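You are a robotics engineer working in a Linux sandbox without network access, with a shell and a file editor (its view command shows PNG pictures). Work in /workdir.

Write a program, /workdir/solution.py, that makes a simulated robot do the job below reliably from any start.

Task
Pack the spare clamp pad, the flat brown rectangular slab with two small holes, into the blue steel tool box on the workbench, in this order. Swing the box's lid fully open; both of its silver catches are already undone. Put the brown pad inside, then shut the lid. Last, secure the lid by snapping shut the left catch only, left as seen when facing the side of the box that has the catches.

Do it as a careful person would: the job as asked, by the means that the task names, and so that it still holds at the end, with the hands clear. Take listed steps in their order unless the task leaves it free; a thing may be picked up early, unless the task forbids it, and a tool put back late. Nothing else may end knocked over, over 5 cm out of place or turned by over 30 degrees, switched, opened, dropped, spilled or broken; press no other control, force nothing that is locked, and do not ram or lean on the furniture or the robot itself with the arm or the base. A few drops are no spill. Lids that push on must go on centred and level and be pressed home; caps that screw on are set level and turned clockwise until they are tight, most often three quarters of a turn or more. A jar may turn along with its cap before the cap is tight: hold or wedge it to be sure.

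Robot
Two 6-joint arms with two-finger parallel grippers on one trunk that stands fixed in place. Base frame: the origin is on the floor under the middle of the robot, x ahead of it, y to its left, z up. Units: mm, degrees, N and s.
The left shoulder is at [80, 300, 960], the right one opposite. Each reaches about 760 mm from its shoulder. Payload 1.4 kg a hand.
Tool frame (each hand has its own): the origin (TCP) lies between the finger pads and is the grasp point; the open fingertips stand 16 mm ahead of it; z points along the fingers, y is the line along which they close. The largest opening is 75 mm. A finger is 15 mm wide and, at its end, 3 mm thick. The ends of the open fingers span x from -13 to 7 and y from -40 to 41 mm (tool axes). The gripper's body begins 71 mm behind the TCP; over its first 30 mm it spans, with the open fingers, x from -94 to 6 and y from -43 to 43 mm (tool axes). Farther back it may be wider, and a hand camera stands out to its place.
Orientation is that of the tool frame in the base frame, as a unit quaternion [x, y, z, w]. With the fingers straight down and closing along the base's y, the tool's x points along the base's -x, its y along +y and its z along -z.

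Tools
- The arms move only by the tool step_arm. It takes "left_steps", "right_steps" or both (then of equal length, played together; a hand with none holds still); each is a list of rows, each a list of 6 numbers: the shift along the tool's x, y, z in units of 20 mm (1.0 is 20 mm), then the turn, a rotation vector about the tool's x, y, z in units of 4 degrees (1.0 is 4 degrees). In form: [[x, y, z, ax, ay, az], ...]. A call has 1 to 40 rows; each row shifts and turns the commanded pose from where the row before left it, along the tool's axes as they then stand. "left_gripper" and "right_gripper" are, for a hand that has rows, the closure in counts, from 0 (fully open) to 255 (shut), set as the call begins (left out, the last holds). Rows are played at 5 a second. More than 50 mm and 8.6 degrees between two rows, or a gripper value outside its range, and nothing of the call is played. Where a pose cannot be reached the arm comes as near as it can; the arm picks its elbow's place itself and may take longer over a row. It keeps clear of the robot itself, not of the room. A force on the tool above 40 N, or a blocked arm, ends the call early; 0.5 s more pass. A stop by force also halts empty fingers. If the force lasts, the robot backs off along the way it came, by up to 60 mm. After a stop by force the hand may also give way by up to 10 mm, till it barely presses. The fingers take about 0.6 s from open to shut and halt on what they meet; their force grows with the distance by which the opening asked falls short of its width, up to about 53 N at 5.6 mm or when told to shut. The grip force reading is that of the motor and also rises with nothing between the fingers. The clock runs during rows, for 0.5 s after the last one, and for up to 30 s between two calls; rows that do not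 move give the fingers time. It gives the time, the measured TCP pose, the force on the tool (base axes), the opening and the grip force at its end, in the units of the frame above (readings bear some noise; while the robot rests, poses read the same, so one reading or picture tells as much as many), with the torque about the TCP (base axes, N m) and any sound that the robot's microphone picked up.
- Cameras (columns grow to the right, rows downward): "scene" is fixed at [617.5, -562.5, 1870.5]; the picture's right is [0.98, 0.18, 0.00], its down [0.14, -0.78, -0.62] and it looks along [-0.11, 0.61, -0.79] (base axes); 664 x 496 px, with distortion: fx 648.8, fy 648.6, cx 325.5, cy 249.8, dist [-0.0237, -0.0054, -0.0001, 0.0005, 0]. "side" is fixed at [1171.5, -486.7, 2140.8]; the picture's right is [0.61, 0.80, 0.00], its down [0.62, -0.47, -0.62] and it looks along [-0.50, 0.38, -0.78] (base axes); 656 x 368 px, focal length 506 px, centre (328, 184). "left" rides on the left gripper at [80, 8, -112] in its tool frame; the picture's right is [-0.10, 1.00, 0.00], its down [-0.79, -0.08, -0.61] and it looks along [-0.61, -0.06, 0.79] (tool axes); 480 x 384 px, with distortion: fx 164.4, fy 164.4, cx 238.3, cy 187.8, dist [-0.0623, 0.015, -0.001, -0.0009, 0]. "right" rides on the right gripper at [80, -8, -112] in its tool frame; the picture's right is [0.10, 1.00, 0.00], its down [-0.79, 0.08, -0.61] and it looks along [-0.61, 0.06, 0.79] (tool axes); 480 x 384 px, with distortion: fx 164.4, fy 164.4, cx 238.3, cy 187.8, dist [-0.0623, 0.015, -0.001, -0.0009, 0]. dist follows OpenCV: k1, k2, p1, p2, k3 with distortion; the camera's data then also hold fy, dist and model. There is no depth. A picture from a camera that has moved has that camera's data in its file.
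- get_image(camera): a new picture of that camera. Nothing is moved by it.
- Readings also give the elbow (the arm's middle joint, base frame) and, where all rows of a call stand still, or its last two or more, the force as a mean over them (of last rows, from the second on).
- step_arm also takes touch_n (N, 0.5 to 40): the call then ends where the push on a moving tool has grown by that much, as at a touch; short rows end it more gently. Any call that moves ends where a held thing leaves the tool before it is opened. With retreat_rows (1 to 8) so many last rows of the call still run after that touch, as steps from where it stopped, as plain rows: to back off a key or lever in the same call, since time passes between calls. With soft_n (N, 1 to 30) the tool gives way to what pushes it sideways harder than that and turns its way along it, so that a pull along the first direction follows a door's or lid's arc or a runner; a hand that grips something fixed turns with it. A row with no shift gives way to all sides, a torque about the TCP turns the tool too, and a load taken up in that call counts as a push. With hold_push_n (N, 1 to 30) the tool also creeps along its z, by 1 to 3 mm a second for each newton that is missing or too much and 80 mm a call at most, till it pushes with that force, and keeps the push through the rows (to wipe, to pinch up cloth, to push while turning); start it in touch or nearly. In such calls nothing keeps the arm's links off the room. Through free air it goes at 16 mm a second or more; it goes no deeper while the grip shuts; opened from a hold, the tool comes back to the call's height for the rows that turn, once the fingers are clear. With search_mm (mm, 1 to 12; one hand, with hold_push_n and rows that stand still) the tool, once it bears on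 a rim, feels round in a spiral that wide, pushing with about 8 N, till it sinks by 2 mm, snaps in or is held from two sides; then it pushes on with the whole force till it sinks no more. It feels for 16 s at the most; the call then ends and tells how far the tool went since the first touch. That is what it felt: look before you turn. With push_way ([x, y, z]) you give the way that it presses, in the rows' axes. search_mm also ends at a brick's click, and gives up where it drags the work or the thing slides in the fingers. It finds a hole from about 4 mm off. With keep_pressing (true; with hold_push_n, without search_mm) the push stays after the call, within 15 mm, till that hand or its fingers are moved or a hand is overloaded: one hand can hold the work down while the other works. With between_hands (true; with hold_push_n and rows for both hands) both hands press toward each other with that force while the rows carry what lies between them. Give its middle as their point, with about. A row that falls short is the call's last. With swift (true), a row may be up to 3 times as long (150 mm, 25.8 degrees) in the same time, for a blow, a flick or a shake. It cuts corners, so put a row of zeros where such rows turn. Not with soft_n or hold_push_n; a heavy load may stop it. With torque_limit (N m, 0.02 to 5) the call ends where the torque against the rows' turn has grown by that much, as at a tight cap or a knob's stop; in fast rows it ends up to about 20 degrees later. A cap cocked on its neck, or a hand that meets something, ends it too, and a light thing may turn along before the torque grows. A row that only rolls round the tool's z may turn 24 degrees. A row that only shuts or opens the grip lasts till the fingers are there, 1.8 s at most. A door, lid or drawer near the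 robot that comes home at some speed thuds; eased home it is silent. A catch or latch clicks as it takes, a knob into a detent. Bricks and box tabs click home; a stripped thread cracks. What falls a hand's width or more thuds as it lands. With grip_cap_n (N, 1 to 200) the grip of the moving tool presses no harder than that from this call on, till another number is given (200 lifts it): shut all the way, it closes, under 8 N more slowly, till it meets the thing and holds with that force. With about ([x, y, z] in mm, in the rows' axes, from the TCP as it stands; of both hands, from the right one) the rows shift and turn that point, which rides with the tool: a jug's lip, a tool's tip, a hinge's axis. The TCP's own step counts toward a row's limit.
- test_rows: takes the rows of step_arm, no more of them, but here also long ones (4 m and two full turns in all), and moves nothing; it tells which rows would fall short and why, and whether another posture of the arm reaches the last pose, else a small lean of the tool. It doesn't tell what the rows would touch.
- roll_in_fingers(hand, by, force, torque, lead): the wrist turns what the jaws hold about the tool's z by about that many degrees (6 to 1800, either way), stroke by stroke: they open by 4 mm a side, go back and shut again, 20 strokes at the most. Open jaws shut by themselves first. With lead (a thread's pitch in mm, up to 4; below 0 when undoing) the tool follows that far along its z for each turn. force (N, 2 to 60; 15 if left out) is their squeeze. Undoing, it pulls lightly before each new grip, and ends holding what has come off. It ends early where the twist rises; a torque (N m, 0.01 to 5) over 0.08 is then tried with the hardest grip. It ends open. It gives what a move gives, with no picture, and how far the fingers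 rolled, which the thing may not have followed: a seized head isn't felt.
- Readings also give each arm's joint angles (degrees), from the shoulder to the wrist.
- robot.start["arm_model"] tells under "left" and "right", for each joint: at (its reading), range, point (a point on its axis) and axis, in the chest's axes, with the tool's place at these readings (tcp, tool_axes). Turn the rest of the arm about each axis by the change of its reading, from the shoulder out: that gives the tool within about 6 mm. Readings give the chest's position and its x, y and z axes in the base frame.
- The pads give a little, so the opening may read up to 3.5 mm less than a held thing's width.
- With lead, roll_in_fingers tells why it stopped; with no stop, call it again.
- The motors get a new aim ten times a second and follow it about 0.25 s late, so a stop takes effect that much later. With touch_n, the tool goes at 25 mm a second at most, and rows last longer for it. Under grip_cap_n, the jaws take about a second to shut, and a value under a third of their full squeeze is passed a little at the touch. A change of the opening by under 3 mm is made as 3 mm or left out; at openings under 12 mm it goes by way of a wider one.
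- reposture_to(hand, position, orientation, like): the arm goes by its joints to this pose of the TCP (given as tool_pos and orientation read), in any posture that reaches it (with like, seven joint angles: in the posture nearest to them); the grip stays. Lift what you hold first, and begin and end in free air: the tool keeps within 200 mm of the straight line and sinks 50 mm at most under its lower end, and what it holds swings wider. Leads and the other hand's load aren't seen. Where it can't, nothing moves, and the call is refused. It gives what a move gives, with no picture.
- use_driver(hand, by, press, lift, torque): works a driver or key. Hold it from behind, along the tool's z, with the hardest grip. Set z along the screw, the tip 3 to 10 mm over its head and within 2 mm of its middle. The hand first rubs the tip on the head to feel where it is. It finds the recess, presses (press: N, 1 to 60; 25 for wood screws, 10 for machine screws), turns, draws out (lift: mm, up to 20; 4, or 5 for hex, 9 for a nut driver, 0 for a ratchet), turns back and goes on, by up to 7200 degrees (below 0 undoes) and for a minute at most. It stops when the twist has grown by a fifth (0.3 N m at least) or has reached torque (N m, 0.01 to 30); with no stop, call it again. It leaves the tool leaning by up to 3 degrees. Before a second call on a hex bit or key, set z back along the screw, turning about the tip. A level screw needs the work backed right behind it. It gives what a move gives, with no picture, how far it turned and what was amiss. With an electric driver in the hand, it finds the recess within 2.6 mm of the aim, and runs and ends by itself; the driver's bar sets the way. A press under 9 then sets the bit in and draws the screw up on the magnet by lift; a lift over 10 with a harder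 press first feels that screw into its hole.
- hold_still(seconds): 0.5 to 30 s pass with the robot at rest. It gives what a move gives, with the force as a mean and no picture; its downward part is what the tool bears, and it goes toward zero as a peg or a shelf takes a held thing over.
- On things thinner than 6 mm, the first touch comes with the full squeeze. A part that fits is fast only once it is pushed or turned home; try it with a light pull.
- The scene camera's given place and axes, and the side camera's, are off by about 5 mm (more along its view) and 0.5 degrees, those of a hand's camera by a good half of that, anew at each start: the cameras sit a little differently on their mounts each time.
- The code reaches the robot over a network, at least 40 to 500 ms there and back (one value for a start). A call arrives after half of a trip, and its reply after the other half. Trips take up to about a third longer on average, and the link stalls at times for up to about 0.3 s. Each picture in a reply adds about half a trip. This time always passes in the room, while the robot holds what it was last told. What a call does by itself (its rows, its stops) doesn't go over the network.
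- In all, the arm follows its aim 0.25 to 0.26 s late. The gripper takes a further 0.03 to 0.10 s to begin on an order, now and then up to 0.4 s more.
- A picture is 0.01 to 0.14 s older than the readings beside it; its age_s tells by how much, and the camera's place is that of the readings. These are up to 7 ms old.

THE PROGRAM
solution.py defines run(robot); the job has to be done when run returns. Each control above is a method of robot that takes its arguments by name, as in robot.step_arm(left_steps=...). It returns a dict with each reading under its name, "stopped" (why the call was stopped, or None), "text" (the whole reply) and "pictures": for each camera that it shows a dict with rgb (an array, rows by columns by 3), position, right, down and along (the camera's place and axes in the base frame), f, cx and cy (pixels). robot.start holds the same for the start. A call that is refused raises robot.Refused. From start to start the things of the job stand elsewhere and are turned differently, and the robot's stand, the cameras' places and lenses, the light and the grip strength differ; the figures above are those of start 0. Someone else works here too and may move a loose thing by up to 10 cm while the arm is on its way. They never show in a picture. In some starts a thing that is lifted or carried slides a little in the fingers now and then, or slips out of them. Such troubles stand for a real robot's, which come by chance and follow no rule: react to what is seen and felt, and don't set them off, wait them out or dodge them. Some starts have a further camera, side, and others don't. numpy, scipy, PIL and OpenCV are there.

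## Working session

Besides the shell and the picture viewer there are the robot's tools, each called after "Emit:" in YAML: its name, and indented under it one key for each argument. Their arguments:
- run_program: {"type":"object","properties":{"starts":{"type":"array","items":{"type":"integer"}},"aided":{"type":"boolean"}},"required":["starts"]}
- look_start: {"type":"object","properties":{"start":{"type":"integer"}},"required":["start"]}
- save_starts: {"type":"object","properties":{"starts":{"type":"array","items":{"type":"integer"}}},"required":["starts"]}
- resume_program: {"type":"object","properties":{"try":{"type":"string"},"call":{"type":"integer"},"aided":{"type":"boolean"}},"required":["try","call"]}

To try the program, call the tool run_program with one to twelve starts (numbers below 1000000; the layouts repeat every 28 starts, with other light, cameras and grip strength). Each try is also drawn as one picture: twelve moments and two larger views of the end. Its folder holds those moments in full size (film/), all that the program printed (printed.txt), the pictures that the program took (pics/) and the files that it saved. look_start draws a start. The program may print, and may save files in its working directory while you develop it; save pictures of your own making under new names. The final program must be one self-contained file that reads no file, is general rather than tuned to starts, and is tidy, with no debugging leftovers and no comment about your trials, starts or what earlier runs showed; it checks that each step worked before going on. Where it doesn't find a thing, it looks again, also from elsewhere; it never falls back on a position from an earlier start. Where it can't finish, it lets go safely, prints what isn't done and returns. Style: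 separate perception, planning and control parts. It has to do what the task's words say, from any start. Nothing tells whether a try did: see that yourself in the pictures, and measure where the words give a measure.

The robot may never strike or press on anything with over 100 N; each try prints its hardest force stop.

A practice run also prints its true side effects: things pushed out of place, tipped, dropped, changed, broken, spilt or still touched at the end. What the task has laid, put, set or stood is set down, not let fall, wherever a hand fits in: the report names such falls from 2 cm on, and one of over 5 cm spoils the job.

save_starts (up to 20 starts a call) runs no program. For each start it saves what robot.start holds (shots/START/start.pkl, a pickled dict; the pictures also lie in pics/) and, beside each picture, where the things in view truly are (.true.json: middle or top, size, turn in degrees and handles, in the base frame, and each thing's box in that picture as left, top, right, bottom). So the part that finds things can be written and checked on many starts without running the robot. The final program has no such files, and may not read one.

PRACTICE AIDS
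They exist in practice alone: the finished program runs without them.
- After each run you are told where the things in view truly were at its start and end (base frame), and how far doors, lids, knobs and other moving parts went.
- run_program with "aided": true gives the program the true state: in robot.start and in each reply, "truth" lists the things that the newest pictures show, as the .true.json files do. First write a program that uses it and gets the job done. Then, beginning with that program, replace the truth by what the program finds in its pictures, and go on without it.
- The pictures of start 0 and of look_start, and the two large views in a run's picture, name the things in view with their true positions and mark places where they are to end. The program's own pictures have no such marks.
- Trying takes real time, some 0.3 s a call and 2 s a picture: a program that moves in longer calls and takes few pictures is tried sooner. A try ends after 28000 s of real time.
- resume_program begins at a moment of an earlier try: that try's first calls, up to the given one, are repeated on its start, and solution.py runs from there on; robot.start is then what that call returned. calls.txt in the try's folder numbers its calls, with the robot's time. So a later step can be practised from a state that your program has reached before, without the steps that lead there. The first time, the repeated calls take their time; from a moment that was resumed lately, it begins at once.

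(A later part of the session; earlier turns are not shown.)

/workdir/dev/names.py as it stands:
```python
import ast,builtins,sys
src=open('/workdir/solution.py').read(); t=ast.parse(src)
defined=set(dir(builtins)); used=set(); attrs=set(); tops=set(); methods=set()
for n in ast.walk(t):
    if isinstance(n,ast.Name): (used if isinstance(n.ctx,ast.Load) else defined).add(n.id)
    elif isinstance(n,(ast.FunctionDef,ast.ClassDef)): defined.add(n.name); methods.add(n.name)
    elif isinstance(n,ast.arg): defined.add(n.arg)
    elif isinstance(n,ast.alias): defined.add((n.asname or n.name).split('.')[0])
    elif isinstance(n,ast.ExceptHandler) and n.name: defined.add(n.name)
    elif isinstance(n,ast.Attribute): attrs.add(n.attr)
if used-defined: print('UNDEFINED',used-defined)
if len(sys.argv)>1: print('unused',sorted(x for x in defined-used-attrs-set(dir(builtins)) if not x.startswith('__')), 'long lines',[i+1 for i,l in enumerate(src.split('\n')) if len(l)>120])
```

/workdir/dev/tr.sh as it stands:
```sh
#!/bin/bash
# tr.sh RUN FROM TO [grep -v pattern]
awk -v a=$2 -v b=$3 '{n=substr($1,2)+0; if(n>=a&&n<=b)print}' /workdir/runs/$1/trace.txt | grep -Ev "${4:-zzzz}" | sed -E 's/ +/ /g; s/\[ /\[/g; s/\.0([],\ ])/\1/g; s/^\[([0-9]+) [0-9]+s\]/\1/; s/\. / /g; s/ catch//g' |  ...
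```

Emit:
run_program:
  starts: [4,25,27]

```text
start 4: the program ran to its end; ended at 288 s after 120 calls; force stops 0; side effects: none; picture: runs/016_start4/film.png
truly, at the start (base frame, mm): tool box lid middle [604.0, 301.0, 1060.0], turned to -0.0 degrees (shut 0.0, open 100.0); spare clamp pad middle [530.0, 130.0, 909.0], turned -128.0 degrees; tool box middle [604.0, 297.0, 971.0], turned 0.0 degrees; tool box left catch middle [463.0, 193.0, 1002.0], turned to 80.0 degrees (shut 0.0, open 80.0); washer middle [490.0, -180.0, 901.0], turned -90.0 degrees; washer middle [490.0, -145.0, 901.0], turned -90.0 degrees; washer middle [490.0, -110.0, 901.0], turned -90.0 degrees; washer middle [525.0, -145.0, 901.0], turned -90.0 degrees; washer middle [525.0, -110.0, 901.0], turned -90.0 degrees; measuring jug middle [650.0, -270.0, 972.0], turned 110.0 degrees; bolt middle [670.0, -110.0, 909.0], turned -98.0 degrees; right workbench drawer middle [598.0, 1.0, 778.0], slid to 0.0 (shut 0.0, open 415.0); bolt middle [702.0, -110.0, 909.0], turned -92.0 degrees; marker pen middle [620.0, 650.0, 909.0], turned -82.0 degrees
truly, at the end (base frame, mm): tool box lid middle [610.0, 301.0, 1051.0], turned to -0.0 degrees (shut 0.0, open 100.0); spare clamp pad middle [674.0, 307.0, 912.0], turned -175.0 degrees; tool box middle [609.0, 305.0, 962.0], turned 1.0 degrees; tool box left catch middle [490.0, 197.0, 1019.0], turned to 0.0 degrees (shut 0.0, open 80.0); washer middle [490.0, -180.0, 901.0], turned -90.0 degrees; washer middle [490.0, -145.0, 901.0], turned -90.0 degrees; measuring jug middle [650.0, -270.0, 972.0], turned 110.0 degrees; washer middle [525.0, -145.0, 901.0], turned -90.0 degrees; washer middle [490.0, -110.0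, 901.0], turned -90.0 degrees; washer middle [525.0, -110.0, 901.0], turned -90.0 degrees; marker pen middle [620.0, 650.0, 909.0], turned -82.0 degrees
truly, parts that move: tool box lid turns from 0 (shut) to 100 (open) degrees: -0 at the start, -0 to 100 on the way, -0 at the end; tool box left catch turns from 0 (shut) to 80 (open) degrees: 80 at the start, -0 to 80 on the way, 0 at the end; right workbench drawer slides from 0 (shut) to 415 (open) mm: 0 at the start, 0 to 0 on the way, 0 at the end; left workbench drawer slides from 0 (shut) to 415 (open) mm: 0 at the start, 0 to 0 on the way, 0 at the end; tool box right catch turns from 0 (shut) to 80 (open) degrees: 79.9 at the start, 79.9 to 80 on the way, 80 at the end
Done.

start 25: the program ran to its end; ended at 310 s after 136 calls; force stops 0; side effects: none; picture: runs/016_start25/film.png
truly, at the start (base frame, mm): tool box lid middle [705.0, 88.0, 1051.0], turned to -0.0 degrees (shut 0.0, open 100.0); spare clamp pad middle [656.0, -113.0, 909.0], turned 23.0 degrees; tool box middle [705.0, 91.0, 962.0], turned 0.0 degrees; tool box left catch middle [564.0, -15.0, 984.0], turned to 80.0 degrees (shut 0.0, open 80.0); washer middle [590.0, -310.0, 901.0], turned -90.0 degrees; washer middle [590.0, -345.0, 901.0], turned -90.0 degrees; washer middle [590.0, -380.0, 901.0], turned -90.0 degrees; washer middle [625.0, -310.0, 901.0], turned -90.0 degrees; washer middle [625.0, -345.0, 901.0], turned -90.0 degrees; right workbench drawer middle [698.0, -199.0, 778.0], slid to 0.0 (shut 0.0, open 415.0); left workbench drawer middle [698.0, 459.0, 778.0], slid to 0.0 (shut 0.0, open 415.0); marker pen middle [720.0, 450.0, 909.0], turned -82.0 degrees; bolt middle [770.0, -310.0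, 909.0], turned -98.0 degrees; bolt middle [802.0, -310.0, 909.0], turned -92.0 degrees; measuring jug middle [750.0, -470.0, 972.0], turned 110.0 degrees; sponge middle [830.0, 330.0, 916.0]
truly, at the end (base frame, mm): tool box lid middle [706.0, 89.0, 1051.0], turned to -0.0 degrees (shut 0.0, open 100.0); spare clamp pad middle [713.0, 70.0, 912.0], turned -25.0 degrees; tool box middle [706.0, 92.0, 962.0], turned 0.0 degrees; tool box left catch middle [585.0, -15.0, 1019.0], turned to 0.0 degrees (shut 0.0, open 80.0); washer middle [590.0, -380.0, 901.0], turned -90.0 degrees; washer middle [590.0, -345.0, 901.0], turned -90.0 degrees; washer middle [590.0, -310.0, 901.0], turned -90.0 degrees; washer middle [625.0, -345.0, 901.0], turned -90.0 degrees; washer middle [625.0, -310.0, 901.0], turned -90.0 degrees; marker pen middle [720.0, 450.0, 909.0], turned -82.0 degrees; measuring jug middle [750.0, -470.0, 972.0], turned 110.0 degrees
truly, parts that move: tool box lid turns from 0 (shut) to 100 (open) degrees: -0 at the start, -0 to 100 on the way, -0 at the end; tool box left catch turns from 0 (shut) to 80 (open) degrees: 80 at the start, -0 to 80 on the way, 0 at the end; right workbench drawer slides from 0 (shut) to 415 (open) mm: 0 at the start, 0 to 0 on the way, 0 at the end; left workbench drawer slides from 0 (shut) to 415 (open) mm: 0 at the start, 0 to 0 on the way, 0 at the end; tool box right catch turns from 0 (shut) to 80 (open) degrees: 80 at the start, 80 to 80 on the way, 80 at the end
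Done.

start 27: the program ran to its end; ended at 305 s after 135 calls; force stops 0; side effects: none; picture: runs/016_start27/film.png
truly, at the start (base frame, mm): tool box lid middle [605.0, 138.0, 1051.0], turned to -0.0 degrees (shut 0.0, open 100.0); spare clamp pad middle [563.0, -167.0, 909.0], turned 109.0 degrees; tool box middle [605.0, 141.0, 962.0], turned 0.0 degrees; tool box left catch middle [464.0, 35.0, 984.0], turned to 80.0 degrees (shut 0.0, open 80.0); washer middle [490.0, -295.0, 901.0], turned -90.0 degrees; washer middle [490.0, -330.0, 901.0], turned -90.0 degrees; washer middle [490.0, -260.0, 901.0], turned -90.0 degrees; washer middle [525.0, -295.0, 901.0], turned -90.0 degrees; washer middle [525.0, -260.0, 901.0], turned -90.0 degrees; right workbench drawer middle [598.0, -149.0, 778.0], slid to 0.0 (shut 0.0, open 415.0); bolt middle [670.0, -260.0, 909.0], turned -98.0 degrees; marker pen middle [620.0, 500.0, 909.0], turned -82.0 degrees; left workbench drawer middle [598.0, 509.0, 778.0], slid to 0.0 (shut 0.0, open 415.0); measuring jug middle [650.0, -420.0, 972.0], turned 110.0 degrees; bolt middle [702.0, -260.0, 909.0], turned -92.0 degrees; bolt middle [734.0, -260.0, 909.0], turned -86.0 degrees
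truly, at the end (base frame, mm): tool box lid middle [613.0, 143.0, 1051.0], turned to -0.0 degrees (shut 0.0, open 100.0); spare clamp pad middle [672.0, 153.0, 912.0], turned -176.0 degrees; tool box middle [613.0, 147.0, 962.0], turned 0.0 degrees; tool box left catch middle [493.0, 40.0, 1019.0], turned to 0.0 degrees (shut 0.0, open 80.0); washer middle [490.0, -330.0, 901.0], turned -90.0 degrees; washer middle [490.0, -295.0, 901.0], turned -90.0 degrees; washer middle [490.0, -260.0, 901.0], turned -90.0 degrees; washer middle [525.0, -295.0, 901.0], turned -90.0 degrees; washer middle [525.0, -260.0, 901.0], turned -90.0 degrees; measuring jug middle [650.0, -420.0, 972.0], turned 110.0 degrees; marker pen middle [620.0, 500.0, 909.0], turned -82.0 degrees; bolt middle [670.0, -260.0, 909.0], turned -98.0 degrees; parts scale tare button middle [524.0, 725.0, 919.0], slid to -0.0 (shut 0.0, open 2.0); left workbench drawer middle [598.0, 509.0, 778.0], slid to 0.0 (shut 0.0, open 415.0); sponge middle [730.0, 380.0, 916.0]; bolt middle [702.0, -260.0, 909.0], turned -92.0 degrees
truly, parts that move: tool box lid turns from 0 (shut) to 100 (open) degrees: -0 at the start, -0 to 100 on the way, -0 at the end; tool box left catch turns from 0 (shut) to 80 (open) degrees: 80 at the start, -0 to 80 on the way, 0 at the end; right workbench drawer slides from 0 (shut) to 415 (open) mm: 0 at the start, 0 to 0 on the way, 0 at the end; left workbench drawer slides from 0 (shut) to 415 (open) mm: 0 at the start, 0 to 0 on the way, 0 at the end; parts scale tare button slides from 0 (shut) to 2 (open) mm: -0 at the start, -0 to -0 on the way, -0 at the end; tool box right catch turns from 0 (shut) to 80 (open) degrees: 80 at the start, 80 to 80 on the way, 80 at the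 end
Done.
```

```bash
cd /workdir && ls && wc -l src/*.py && cat build.sh && cat src/e_job.py
```

```text
__pycache__
build.sh
dev
pics
runs
shots
solution.py
src
start0
view
  290 src/a_model.py
  583 src/b_perception.py
  182 src/c_planning.py
  212 src/c_planning2.py
  189 src/d_control.py
  437 src/e_job.py
   36 src/p3.py
   23 src/p4.py
   15 src/p5.py
   12 src/p6.py
   48 src/z_debug.py
 2027 total
#!/bin/bash
# build.sh [final|extra files]
cd /workdir/src
cat [a-e]_*.py z_debug.py > ../dev/sol.py
if [ "$1" = final ]; then cat [a-e]_*.py | grep -v '# DEBUG' > ../solution.py; else cat [a-e]_*.py "$@" z_debug.py > ../solution.py; fi
python3 -m py_compile ../solution.py
python3 ../dev/names.py $1


# ======================================================================================
# The job
# ======================================================================================

class Lookout:
    """Keeps the belief up to date, and looks from elsewhere when a picture doesn't show a thing."""

    def __init__(self, rig):
        self.rig, self.world, self.clutter = rig, rig.world, ClutterMap()

    def fixed_views(self):
        for camera in self.rig.fixed_cameras:
            yield self.rig.look(camera)

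    def hand_views(self, hand, target, elevations, distance=330):
        x, y, _ = target - shoulder(hand)[:3, 3]
        for elevation in elevations:
            tool = viewpoint(self.world, hand, target, distance, np.degrees(np.arctan2(y, x)), elevation)
            if tool is not None and self.world.pad_holder != hand:
                self.rig.go_to(hand, tool, FULL_OPENING)
                yield self.rig.look(hand)

    def all_views(self, *targets, elevations=(50, 30)):
        """Pictures from the fixed cameras, with the arms out of the way, and then from each hand."""
        for hand in SIDES:
            if self.world.pad_holder != hand:
                self.rig.rest(hand)
        yield from self.fixed_views()
        for hand in sorted(SIDES, key=lambda name: norm(targets[0] - shoulder(name)[:3, 3])):
            for target in targets:
                yield from self.hand_views(hand, target, elevations)
            if self.world.pad_holder != hand:
                self.rig.rest(hand)

    def confirm_box(self, hand, reach=16):
        """Before a hand touches the box, refine where the two are relative to each other."""
        if self.world.box_is_propped():
            any(refit_box(self.world, view, 6) for view in self.fixed_views())
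        if not (refit_box(self.world, self.rig.look(hand), reach)
                or any(refit_box(self.world, view, 4) for view in self.fixed_views())):
            raise Setback("the box or its lid doesn't stand where it should")

    def survey(self):
        """Find the box, and let each hand learn its own errors by seeing the box from two places.

        One picture hardly tells a level box from a propped one, so a belief in each is carried along.
        """
        rig, world = self.rig, self.world
        beliefs, scores = {tilt: World().snapshot() for tilt in (0, PROPPED_TILT)}, collections.Counter()

        def weigh(trial):
            before = scores.total()
            for tilt, belief in beliefs.items():
                world.restore(belief)
                scores[tilt] += trial(tilt)
                beliefs[tilt] = world.snapshot()
            world.restore(beliefs[max(scores, key=scores.get)])
            trace("scores", *scores.values())  # DEBUG
            return scores.total() > before

        for hand in SIDES:
            rig.rise(hand)
        for overview in map(rig.look, rig.fixed_cameras + list(SIDES)):
            if weigh(lambda tilt: find_box_either_way(world, overview, tilt)):
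                break
        else:
            raise Setback("no camera shows the tool box")
        for hand in SIDES:
            sightings = 0
            for direction in None, (55, 20), (30, 35), (70, 30):
                if direction:
                    tool = viewpoint(world, hand, apply(world.box(), (-100, 0, 80)), 380,
                                     -SIDES[hand] * direction[0], direction[1])
                    if tool is None or sightings > 1:
                        continue
                    rig.go_to(hand, tool)
                view = rig.look(hand)
                sightings += weigh(lambda _: calibrate_hand(world, view, 16 if sightings else 26))
            if not sightings:
                raise Setback(f"the {hand} hand's camera doesn't show the tool box")
        self.clutter.add(world, overview)
        find_pad(world, overview, world.box()[:3, 3], 520)

    def check_lid(self):
        """Measure the box's place and the lid's angle afresh."""
        for view in self.all_views(apply(self.world.box(), (-100, 0, 125)), elevations=(20, 40)):
            if track_box(self.world, view):
                self.clutter.add(self.world, view)
                return self.world.lid_angle()
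        raise Setback("no camera shows the lid")

    def spot_pad(self, view):
        """Whether a picture shows the pad where it was, anywhere else on the bench, or in the box."""
        world, centre = self.world, self.world.box()[:3, 3]
        if world.pad_anchor is not None:
            world.loosen("pad", [3, 3, 0, 0, 0, 2])
            if world.fit(view, ("pad",), reach=10 if view.camera in SIDES else 4, needed=0.65):
                return True
        return find_pad(world, view, centre, 520) or find_pad(world, view, centre, 220, FLOOR_HEIGHT)

    def locate_pad(self):
        box = self.world.box()
        places = [apply(box, place) for place in ((-110, -230, 0), (-60, 0, 0), (0, -350, 0))]
        if not any(map(self.spot_pad, itertools.chain(self.fixed_views(), self.all_views(*places)))):
            raise Setback("no camera shows the pad")

    def check_catch(self, views):
        """The left catch's angle in the first of the pictures that shows it."""
        for view in views:
            angle = measure_catch(self.world, view, self.world.box()) if self.world.fit(view, ("box", "lid")) else None
            if angle is not None:
                self.world.catch = max(angle, 0)
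                return angle
        raise Setback("no camera shows the left catch")


class BoxWork:
    """Works the lid and the catch.

    Near shut, the hand in front of the box carries the lid on a fingertip under its tab.
    Farther open, the other hand leads it with the lid's end lying loosely between its fingers.
    """

    BACK = shift(0, 0, -55)
    WIDE, LOOSE = 58, 39

    def __init__(self, rig, lookout):
        self.rig, self.world, self.lookout = rig, rig.world, lookout
        self.front, self.rear = sorted(SIDES, key=lambda hand: (inv(self.world.box()) @ shoulder(hand))[Y, 3])
        self.tab_orientation = self.hold = None

    def _plan(self):
        self.tab_orientation = plan_tab_lift(self.world, self.front)
        self.hold = plan_lid_hold(self.world, self.rear)
        if self.tab_orientation is None or self.hold is None:
            raise Setback("the lid is out of reach")

    def _under_tab(self, angle, away=0.0):
        return under_tab(self.world, self.tab_orientation, angle, away)

    def _holding(self, angle):
        return lid_frame(self.world.box(), angle) @ self.hold

    def _reach_past_tab(self, offset):
        """Bring the fingertip in above or below the tab, by so many degrees of the lid's swing."""
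        self.rig.go_to(self.front, self._under_tab(self.world.lid_angle() + offset, 1), 0)
        self.lookout.confirm_box(self.front, 10)
        for away in 1, 0:
            self.rig.settle(self.front, self._under_tab(self.world.lid_angle() + offset, away))

    def _leave_tab(self, angle):
        self.rig.glide(self.front, [self._under_tab(angle)])
        self.rig.glide(self.front, [self._under_tab(angle, 1)])

    def _lower_tab(self):
        self.rig.swing(self.front, self._under_tab, 6, 6)
        self.rig.glide(self.front, [self._under_tab(-4)], pace=2.5)
        self.rig.glide(self.front, [self._under_tab(-4, 1)])
        self.world.reset("lid", 0, [1])

    def _take_lid(self):
        rig, world, hand = self.rig, self.world, self.rear
        if world.lid_angle() < LID_AJAR - 8:
            raise Setback("the lid hasn't come up")
        rig.go_to(hand, world.lid() @ self.hold @ self.BACK, self.WIDE)
        self.lookout.confirm_box(hand)
        rig.settle(hand, world.lid() @ self.hold @ self.BACK, 3)
        rig.glide(hand, [world.lid() @ self.hold])
        if separation(world.tool(hand), world.lid() @ self.hold) > 10:
            raise Setback("the fingers didn't get round the lid")
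        rig.grip(hand, self.LOOSE)

    def _leave_lid(self):
        rig, hand = self.rig, self.rear
        rig.relax(hand)
        rig.grip(hand, self.WIDE)
        rig.glide(hand, [self.world.lid() @ self.hold @ self.BACK])

    def open_lid(self):
        rig, world = self.rig, self.world
        self._plan()
        if world.lid_angle() < LID_AJAR:
            self._reach_past_tab(-3)
            rig.swing(self.front, self._under_tab, LID_AJAR + 1, 30, load=6)
            rig.relax(self.front)
            world.reset("lid", rig.angle_reached(self.front, self._under_tab), [2])
            try:
                self._take_lid()
            except Setback:
                rig.back_off(self.rear)
                self._lower_tab()
                raise
            self._leave_tab(LID_AJAR - 12)
        else:
            self._take_lid()
        rig.swing(self.rear, self._holding, LID_OPEN - 8, 16, load=6)
        world.reset("lid", min(LID_OPEN, rig.swing(self.rear, self._holding, LID_OPEN + 2, 4)), [2])
        self._leave_lid()
        if self.lookout.check_lid() < LID_OPEN - 3:
            raise Setback("the lid isn't fully open")

    def shut_lid(self):
        rig, world = self.rig, self.world
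        self._plan()
        rig.rest(self.front)
        if world.lid_angle() > LID_AJAR:
            self._take_lid()
            world.reset("lid", rig.swing(self.rear, self._holding, LID_AJAR - 2, 16) - 2, [2])
            if world.lid_angle() > LID_AJAR:
                raise Setback("the lid doesn't come down")
            self._reach_past_tab(-3)
            rig.swing(self.front, self._under_tab, world.lid_angle() + 2, 7)
            self._leave_lid()
            self._lower_tab()
        elif world.lid_angle() > 1:
            self._reach_past_tab(8)
            rig.swing(self.front, self._under_tab, 0, 4, most_force=10)
            self._leave_tab(10)
        if self.lookout.check_lid() > 1.5:
            raise Setback("the lid isn't shut")
        world.reset("lid", 0)

    def latch(self):
        rig, world, hand = self.rig, self.world, self.front
        orientation = plan_catch_push(world, hand)
        if orientation is None:
            raise Setback("the left catch is out of reach")

        def behind(angle, away=0.0):
            return behind_catch(world, orientation, angle, away)

        start = CATCH_OPEN + 12
        rig.go_to(hand, behind(start, 1), 0)
        self.lookout.confirm_box(hand, 10)
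        rig.settle(hand, behind(start, 1))
        rig.settle(hand, behind(start))
        rig.swing(hand, behind, -10, 10, most_force=6)
        rig.glide(hand, [behind(15)])
        rig.glide(hand, [behind(15, 1)])
        pivot = (world.box() @ CATCH_PIVOT)[:3, 3]
        if self.lookout.check_catch(itertools.chain([rig.look(hand)], self.lookout.all_views(pivot))) > 8:
            raise Setback("the left catch hasn't snapped shut")


class PadWork:
    """Brings the pad into the open box."""

    def __init__(self, rig, lookout):
        self.rig, self.world, self.lookout = rig, rig.world, lookout
        self.planner = self.planned_box = self.taken_from = None

    def stow(self):
        world = self.world
        self.lookout.locate_pad()
        for _ in range(12):
            if in_box(world, world.pad()):
                return
            move = self._next_move()
            trace("MOVE", move.kind, move.hand, move.tool, "pad", world.pad())  # DEBUG
            if not self._approach(move):
                continue
            if move.kind == "nudge":
                self._nudge(move)
            else:
                self._grasp(move.hand)
                if pad_is_pinned(world):
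                    self._draw_out(move.hand)
                elif move.kind == "relay":
                    self._relay(move.hand, move.goal)
                else:
                    self._lay_in_box(move.hand)
        raise Setback("the pad hasn't got into the box")

    def _next_move(self):
        if self.planner is None or separation(self.planned_box, self.world.box()) > 5:
            self.planner, self.planned_box = PadPlanner(self.world, self.lookout.clutter), self.world.box()
        move = self.planner.next_move()
        if move is None:
            raise Setback("the pad is out of reach")
        return move

    def _find_again(self, hand):
        if not self.lookout.spot_pad(self.rig.look(hand)):
            self.lookout.locate_pad()

    def _approach(self, move):
        """Come down on the pad in stages, looking each time. False if it no longer lies where it did."""
        rig, world, hand = self.rig, self.world, move.hand
        planned = world.pad()
        rig.rest(other(hand))
        rig.go_to(hand, above(world.arm(hand), planned @ move.tool, 8), 0 if move.kind == "nudge" else FULL_OPENING)
        for _ in range(2):
            hover = world.tool(hand)
            self._find_again(hand)
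            if separation(planned, world.pad()) > 12 or separation(hover, world.tool(hand)) > 30:
                return False
            rig.settle(hand, above(world.arm(hand), world.pad() @ move.tool, 4), 2.5)
        rig.glide(hand, [world.pad() @ move.tool], 8)
        if separation(world.tool(hand), world.pad() @ move.tool) > 3.5:
            rig.glide(hand, [world.pad() @ move.tool], 8)
        if separation(world.tool(hand), world.pad() @ move.tool) > 9:
            raise Setback("the fingers didn't get down beside the pad")
        return True

    def _nudge(self, move):
        rig, world, hand = self.rig, self.world, move.hand
        for tool in world.pad() @ move.goal:
            rig.push_to(hand, tool)
        rig.relax(hand)
        rig.glide(hand, [above(world.arm(hand), world.tool(hand), 9)])
        self._find_again(hand)

    def _holds_pad(self, hand):
        return abs(self.world.opening[hand] - PAD_WIDTH + 1.5) < 4

    def _grasp(self, hand):
        world = self.world
        self.rig.grip(hand, 0)
        if not self._holds_pad(hand):
            self.rig.grip(hand, FULL_OPENING)
            raise Setback("the fingers didn't close on the pad's width")
        self.taken_from = world.pad()
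        world.place_pad(world.tool(hand) @ squared_up(inv(world.tool(hand)) @ world.pad()), hand, [3, 0.7, 3, 1, 3, 1])

    def _check_load(self, hand):
        """See how the pad sits in the fingers now, since it may have slid."""
        if not self._holds_pad(hand):
            raise Setback("the pad has slipped out of the fingers")
        self.world.loosen("pad", [6, 0.3, 6, 0.5, 8, 0.5])
        any(self.world.fit(self.rig.look(camera), ("pad",), reach)
            for camera, reach in ((hand, 26), (self.rig.fixed_cameras[0], 6)))

    def _lift(self, hand):
        self.rig.glide(hand, [above(self.world.arm(hand), self.world.tool(hand), 7)])
        self._check_load(hand)

    def _lower_and_release(self, hand, tool):
        rig, world = self.rig, self.world
        rig.settle(hand, above(world.arm(hand), tool, 3), 3)
        for _ in range(3):
            rig.glide(hand, [shift(0, 0, -4) @ tool], 6, bearing=True)
            if (world.tool(hand) - tool)[Z, 3] < 2:
                break
        if (world.tool(hand) - tool)[Z, 3] > 8:
            raise Setback("the pad didn't come down")
        self._release(hand)

    def _release(self, hand):
        rig, world = self.rig, self.world
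        rig.grip(hand, FULL_OPENING)
        world.place_pad(laid_flat(world, world.pad()))
        rig.glide(hand, [above(world.arm(hand), world.tool(hand), 9)])

    def _draw_out(self, hand):
        """Slide the pad out from under the box, let go of it and see where the box has come to rest."""
        rig, world = self.rig, self.world
        outward = -world.box()[:3, Y] * [1, 1, 0] * (pad_overlap(world, world.pad()) + 30)
        rig.push_to(hand, shift(*outward) @ world.tool(hand))
        rig.relax(hand)
        self._release(hand)
        self.lookout.check_lid()
        self.lookout.locate_pad()

    def _relay(self, hand, spot):
        world = self.world
        self._lift(hand)
        tool = spot @ inv(world.load(hand))
        self.rig.go_to(hand, above(world.arm(hand), tool, 6))
        self._lower_and_release(hand, tool)
        self._find_again(hand)

    def _lay_in_box(self, hand):
        rig, world = self.rig, self.world
        self._lift(hand)
        for degrees in 22, 6:
            tool, cost = plan_stowing(world, hand, world.load(hand))
            trace("stowing", cost, inv(world.box()) @ tool @ world.load(hand))  # DEBUG
            if cost > self.planner.allowed_cost + 8:
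                raise Setback("the pad sits too far askew in the fingers")
            rig.go_to(hand, above(world.arm(hand), tool, degrees))
            if degrees > 10:
                self._check_load(hand)
        self._lower_and_release(hand, tool)
        self._find_again(hand)

    def put_back(self):
        """Lay a pad that is still held where it was taken from; forget one that is lost."""
        rig, world, hand = self.rig, self.world, self.world.pad_holder
        if hand and self._holds_pad(hand):
            tool = self.taken_from @ inv(world.load(hand))
            rig.go_to(hand, above(world.arm(hand), tool, 6))
            self._lower_and_release(hand, tool)
        world.pad_holder = None
        if hand and world.opening[hand] < PAD_WIDTH:
            world.pad_anchor = None


def attempt(step, recover, tries=4):
    """Run a step until it succeeds, recovering after each setback. Returns the last setback, or None."""
    for _ in range(tries):
        try:
            return step()
        except Setback as setback:
            last = setback
            trace("SETBACK", setback)  # DEBUG
            print("Setback:", setback)
            recover()
    return last


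def run(robot):
    rig = Rig(robot)
    lookout = Lookout(rig)
    pad_work = PadWork(rig, lookout)

    def recover():
        for action in (lambda: [rig.back_off(hand) for hand in SIDES], pad_work.put_back, lookout.check_lid):
            try:
                action()
            except Setback as setback:
                print("While backing off:", setback)

    steps = [("find the tool box", lookout.survey),
             ("open the lid", lambda: BoxWork(rig, lookout).open_lid()),
             ("put the pad inside", pad_work.stow),
             ("shut the lid", lambda: BoxWork(rig, lookout).shut_lid()),
             ("snap the left catch", lambda: BoxWork(rig, lookout).latch()),
             ("take the hands away", lambda: [rig.rest(hand) for hand in SIDES] and None)]
    for index, (_, step) in enumerate(steps):
        trace("STEP", _)  # DEBUG
        setback = attempt(step, recover if index else lambda: None, 3)
        if setback:
            print(f"Not done, because {setback}:", ", ".join(name for name, _ in steps[index:]))
            return
    print("Done.")
```

```bash
cd /workdir && cat src/d_control.py && cat dev/sum.sh
```

```text
# ======================================================================================
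# Control: the robot's arms and cameras
# ======================================================================================

ROW_UNITS = np.array([20, 20, 20, 4, 4, 4.0])
MAX_ROWS = 40
FRICTION_LAG = np.array([0.25, 0.33, 0.42, 0.35, 0.33, 0.13])


class Setback(Exception):
    """A step didn't go as planned."""


def rows_through(tools):
    return np.array([untwist(step) for step in inv(tools[:-1]) @ tools[1:]]) / ROW_UNITS


def eased(length):
    """Marks at most 1 apart along a way of that length, closer together at its start and its end."""
    count = int(np.ceil(length)) + 3
    steps = np.minimum(1, np.minimum(np.arange(1, count + 1) / 2, (np.arange(count, 0, -1) / 4) ** 1.5))
    return np.cumsum(steps) * length / steps.sum()


class Rig:
    """Moves the arms to true poses and keeps the belief supplied with readings and pictures."""

    def __init__(self, robot):
        self.robot, self.world = robot, World()
        self.gains = {name: white_balance(picture["rgb"]) for name, picture in robot.start["pictures"].items()}
        self.fixed_cameras = [name for name in ("scene", "side") if name in self.gains]
        self.lead = {hand: np.zeros(6) for hand in SIDES}
        self.strain = {hand: np.zeros(6) for hand in SIDES}
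        self._note(robot.start)

    def _note(self, reply):
        self.reply = reply
        for hand in SIDES:
            read = make_pose(Rotation.from_quat(reply[hand + "_orientation"]), reply[hand + "_tool_pos"])
            joints = Arm(hand).joints(read)
            self.strain[hand] += self.world.joints.get(hand, joints) - joints
            self.world.joints[hand] = joints
            self.world.opening[hand] = reply[hand + "_opening"]

    def push(self, hand):
        """Roughly how hard a hand bears on something, from the work stored in its joints' strain."""
        arm, joints, strain = Arm(hand), self.world.joints[hand], self.strain[hand]
        lag = norm((arm.tool(joints + strain) - arm.tool(joints))[:3, 3])
        return JOINT_STIFFNESS @ np.radians(strain) ** 2 / max(lag, 25)

    def look(self, camera):
        view = View(camera, self.robot.get_image(camera=camera)["pictures"][camera], self.gains[camera])
        self.world.hide_arms(view)
        return view

    def _step(self, hand, rows, opening=None, **options):
        if opening is not None:
            options[hand + "_gripper"] = int(round(255 * (1 - opening / FULL_OPENING)))
        try:
            self._note(self.robot.step_arm(**{hand + "_steps": rows}, **options))
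        except self.robot.Refused as refusal:
            raise Setback(f"a move was refused: {refusal}") from refusal
        trace("step", hand, len(rows), self.world.tool(hand), "F", np.array(self.reply[hand + "_wrist_force"]), "open", self.world.opening[hand])  # DEBUG
        return not (self.reply["stopped"] or any("out of reach" in key for key in self.reply))

    def grip(self, hand, opening, **options):
        self._step(hand, [[0.0] * 6] * 4, opening, **options)

    def follow(self, hand, path, pace=30.0, bearing=False, **options):
        """Play a list of postures at up to pace mm a row, leading each joint by its friction. False if cut short.

        The joints are springs, so a hand that bears on something lags its command by a strain.
        A bearing move keeps that strain and adds to it; any other move lets it fade.
        """
        arm = Arm(hand)
        path = np.vstack([self.world.joints[hand], path])
        fading = np.linspace(1, bearing, len(path))[:, None] * self.strain[hand]
        steps = rows_through(arm.tool(path + fading)) * ROW_UNITS
        spans = np.maximum(norm(steps[:, :3]) / pace, norm(steps[:, 3:]) / min(6.0, pace / 2.5))
        progress = np.r_[0, np.cumsum(spans + 1e-9)]
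        stations = np.column_stack([np.interp(eased(progress[-1]), progress, column)
                                    for column in np.c_[path, fading].T])
        for batch in np.array_split(stations, -(-len(stations) // MAX_ROWS)):
            previous, lead = self.world.joints[hand], self.lead[hand]
            aims = [previous + lead + self.strain[hand]]
            for posture, strain in batch.reshape(-1, 2, 6):
                lead, previous = np.clip(lead + 3 * (posture - previous), -FRICTION_LAG, FRICTION_LAG), posture
                aims.append(posture + lead + strain)
            played = self._step(hand, rows_through(arm.tool(np.array(aims))).tolist(), **options)
            lag = (aims[-1] - self.world.joints[hand]) * played
            trace("lag", np.round(100 * lead), np.round(100 * (lag - lead - strain)))  # DEBUG
            self.lead[hand] = lead if bearing else np.clip(lag, -FRICTION_LAG, FRICTION_LAG)
            self.strain[hand] = (lag - lead) * bearing
            if not played:
                return False
        return True

    def glide(self, hand, tools, pace=12.0, load=0.0, **options):
        """Move in straight lines through true tool poses, against a load in N. False if cut short."""
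        corners = [self.world.tool(hand), *tools]
        path = self.world.arm(hand).joints(np.vstack([line(a, b) for a, b in zip(corners, corners[1:])]))
        if joint_slack(path).min() < -6:
            raise Setback(f"a pose is out of the {hand} arm's reach")
        if load:
            way = (corners[-1] - corners[0])[:3, 3]
            path[1:] += Arm(hand).strain(path[0], load * way / norm(way)) - self.strain[hand]
        return self.follow(hand, np.clip(path, JOINT_LOW - 2, JOINT_HIGH + 2), pace, **options)

    def settle(self, hand, tool, tolerance=2.0):
        """Work the hand to a pose in free air until its readings agree with it."""
        for _ in range(3):
            if separation(self.world.tool(hand), tool) < tolerance:
                return
            if not self.glide(hand, [tool]):
                raise Setback(f"the {hand} hand was stopped")

    def push_to(self, hand, tool, stride=20.0, most_force=12.0):
        """Work the hand toward a pose against a resistance. Returns how far it stays short of it."""
        for _ in range(4 + int(2 * separation(self.world.tool(hand), tool) / stride)):
            if separation(self.world.tool(hand), tool) < 4 or self.push(hand) > most_force:
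                break
            if not self.glide(hand, line(self.world.tool(hand), tool, stride, 10)[:1], 8, bearing=True):
                break
        return separation(self.world.tool(hand), tool)

    def relax(self, hand):
        """Take the strain off a hand where it stands."""
        self.glide(hand, [self.world.tool(hand)])

    def angle_reached(self, hand, tool_at):
        """The angle for which tool_at gives the pose nearest to the hand's."""
        angles = np.arange(-40, 130, 0.25)
        return angles[norm((tool_at(angles) @ FINGERTIP - self.world.tool(hand) @ FINGERTIP)[:, :3, 3]).argmin()]

    def swing(self, hand, tool_at, goal, stride, load=0.0, most_force=14.0):
        """Move a hinged part stride by stride until it is at goal or won't give way. Returns its angle.

        load is the force expected to set it going. A hand slightly off its arc is left there,
        since correcting that against friction would shove the box.
        """
        angle = self.angle_reached(hand, tool_at)
        way, stops, under_way = np.sign(goal - angle), 0, False
        for _ in range(8 + int(2 * abs(goal - angle) / stride)):
            if way * (goal - angle) < max(1, stride / 10) or stops > 2 or self.push(hand) > most_force:
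                break
            ahead = angle + way * min(stride, way * (goal - angle) + 0.5)
            aside = shift(*np.clip((self.world.tool(hand) - tool_at(angle))[:3, 3], -2.5, 2.5))
            under_way = self.glide(hand, aside @ tool_at(np.linspace(angle, ahead, 5)[1:]), 8,
                                   0 if under_way else load, bearing=True)
            angle, stops = self.angle_reached(hand, tool_at), stops + (not under_way)
            trace("swing", angle, "strain", self.strain[hand], self.push(hand))  # DEBUG
            if separation(tool_at(angle), self.world.tool(hand)) > 25:
                break
        self.world.loosen("box", [3, 3, 1, 0])
        return angle

    def go_to_posture(self, hand, posture, opening=None):
        if joint_slack(posture) < -2:
            raise Setback(f"a pose is out of the {hand} arm's reach")
        widest = max(self.world.opening[hand], opening or 0)
        path = Room(self.world, hand, widest).route(self.world.joints[hand], posture)
        if path is None:
            raise Setback(f"the {hand} arm has no free way")
        if not self.follow(hand, path, 20 if self.world.pad_holder == hand else 30, opening=opening):
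            raise Setback(f"the {hand} arm was stopped on its way")

    def go_to(self, hand, tool, opening=None):
        self.go_to_posture(hand, self.world.arm(hand).joints(tool), opening)

    def rest(self, hand):
        if np.abs(self.world.joints[hand] - rest_posture(hand)).max() > 4:
            self.go_to_posture(hand, rest_posture(hand))

    def back_off(self, hand):
        """Ease a hand off whatever it may touch, by the way that leaves the most room."""
        if min(Room(self.world, hand).gaps(self.world.joints[hand])) < 30:
            self.relax(hand)
            self.glide(hand, [way_out(self.world, hand)])

    def rise(self, hand):
        """From beside the bench, first back and up, then to the rest posture."""
        arm = Arm(hand)
        back = arm.tool(self.world.joints[hand])
        back[X, 3] = min(back[X, 3], 290)
        up = shift(0, 0, max(0, 990 - back[Z, 3])) @ back
        if not self.follow(hand, [*arm.joints(np.array([back, up])), rest_posture(hand)], opening=FULL_OPENING):
            raise Setback(f"the {hand} arm was stopped on its way up")
#!/bin/bash
# compact whole trace
/workdir/dev/tr.sh $1 ${2:-0} ${3:-9999} "${4:-lag|step|TRUE|fingers|box.lid.* ok}" | sed 's/ strain.*\] /:/' | awk '/swing/{printf "%s ", $3; next} {print}'
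```

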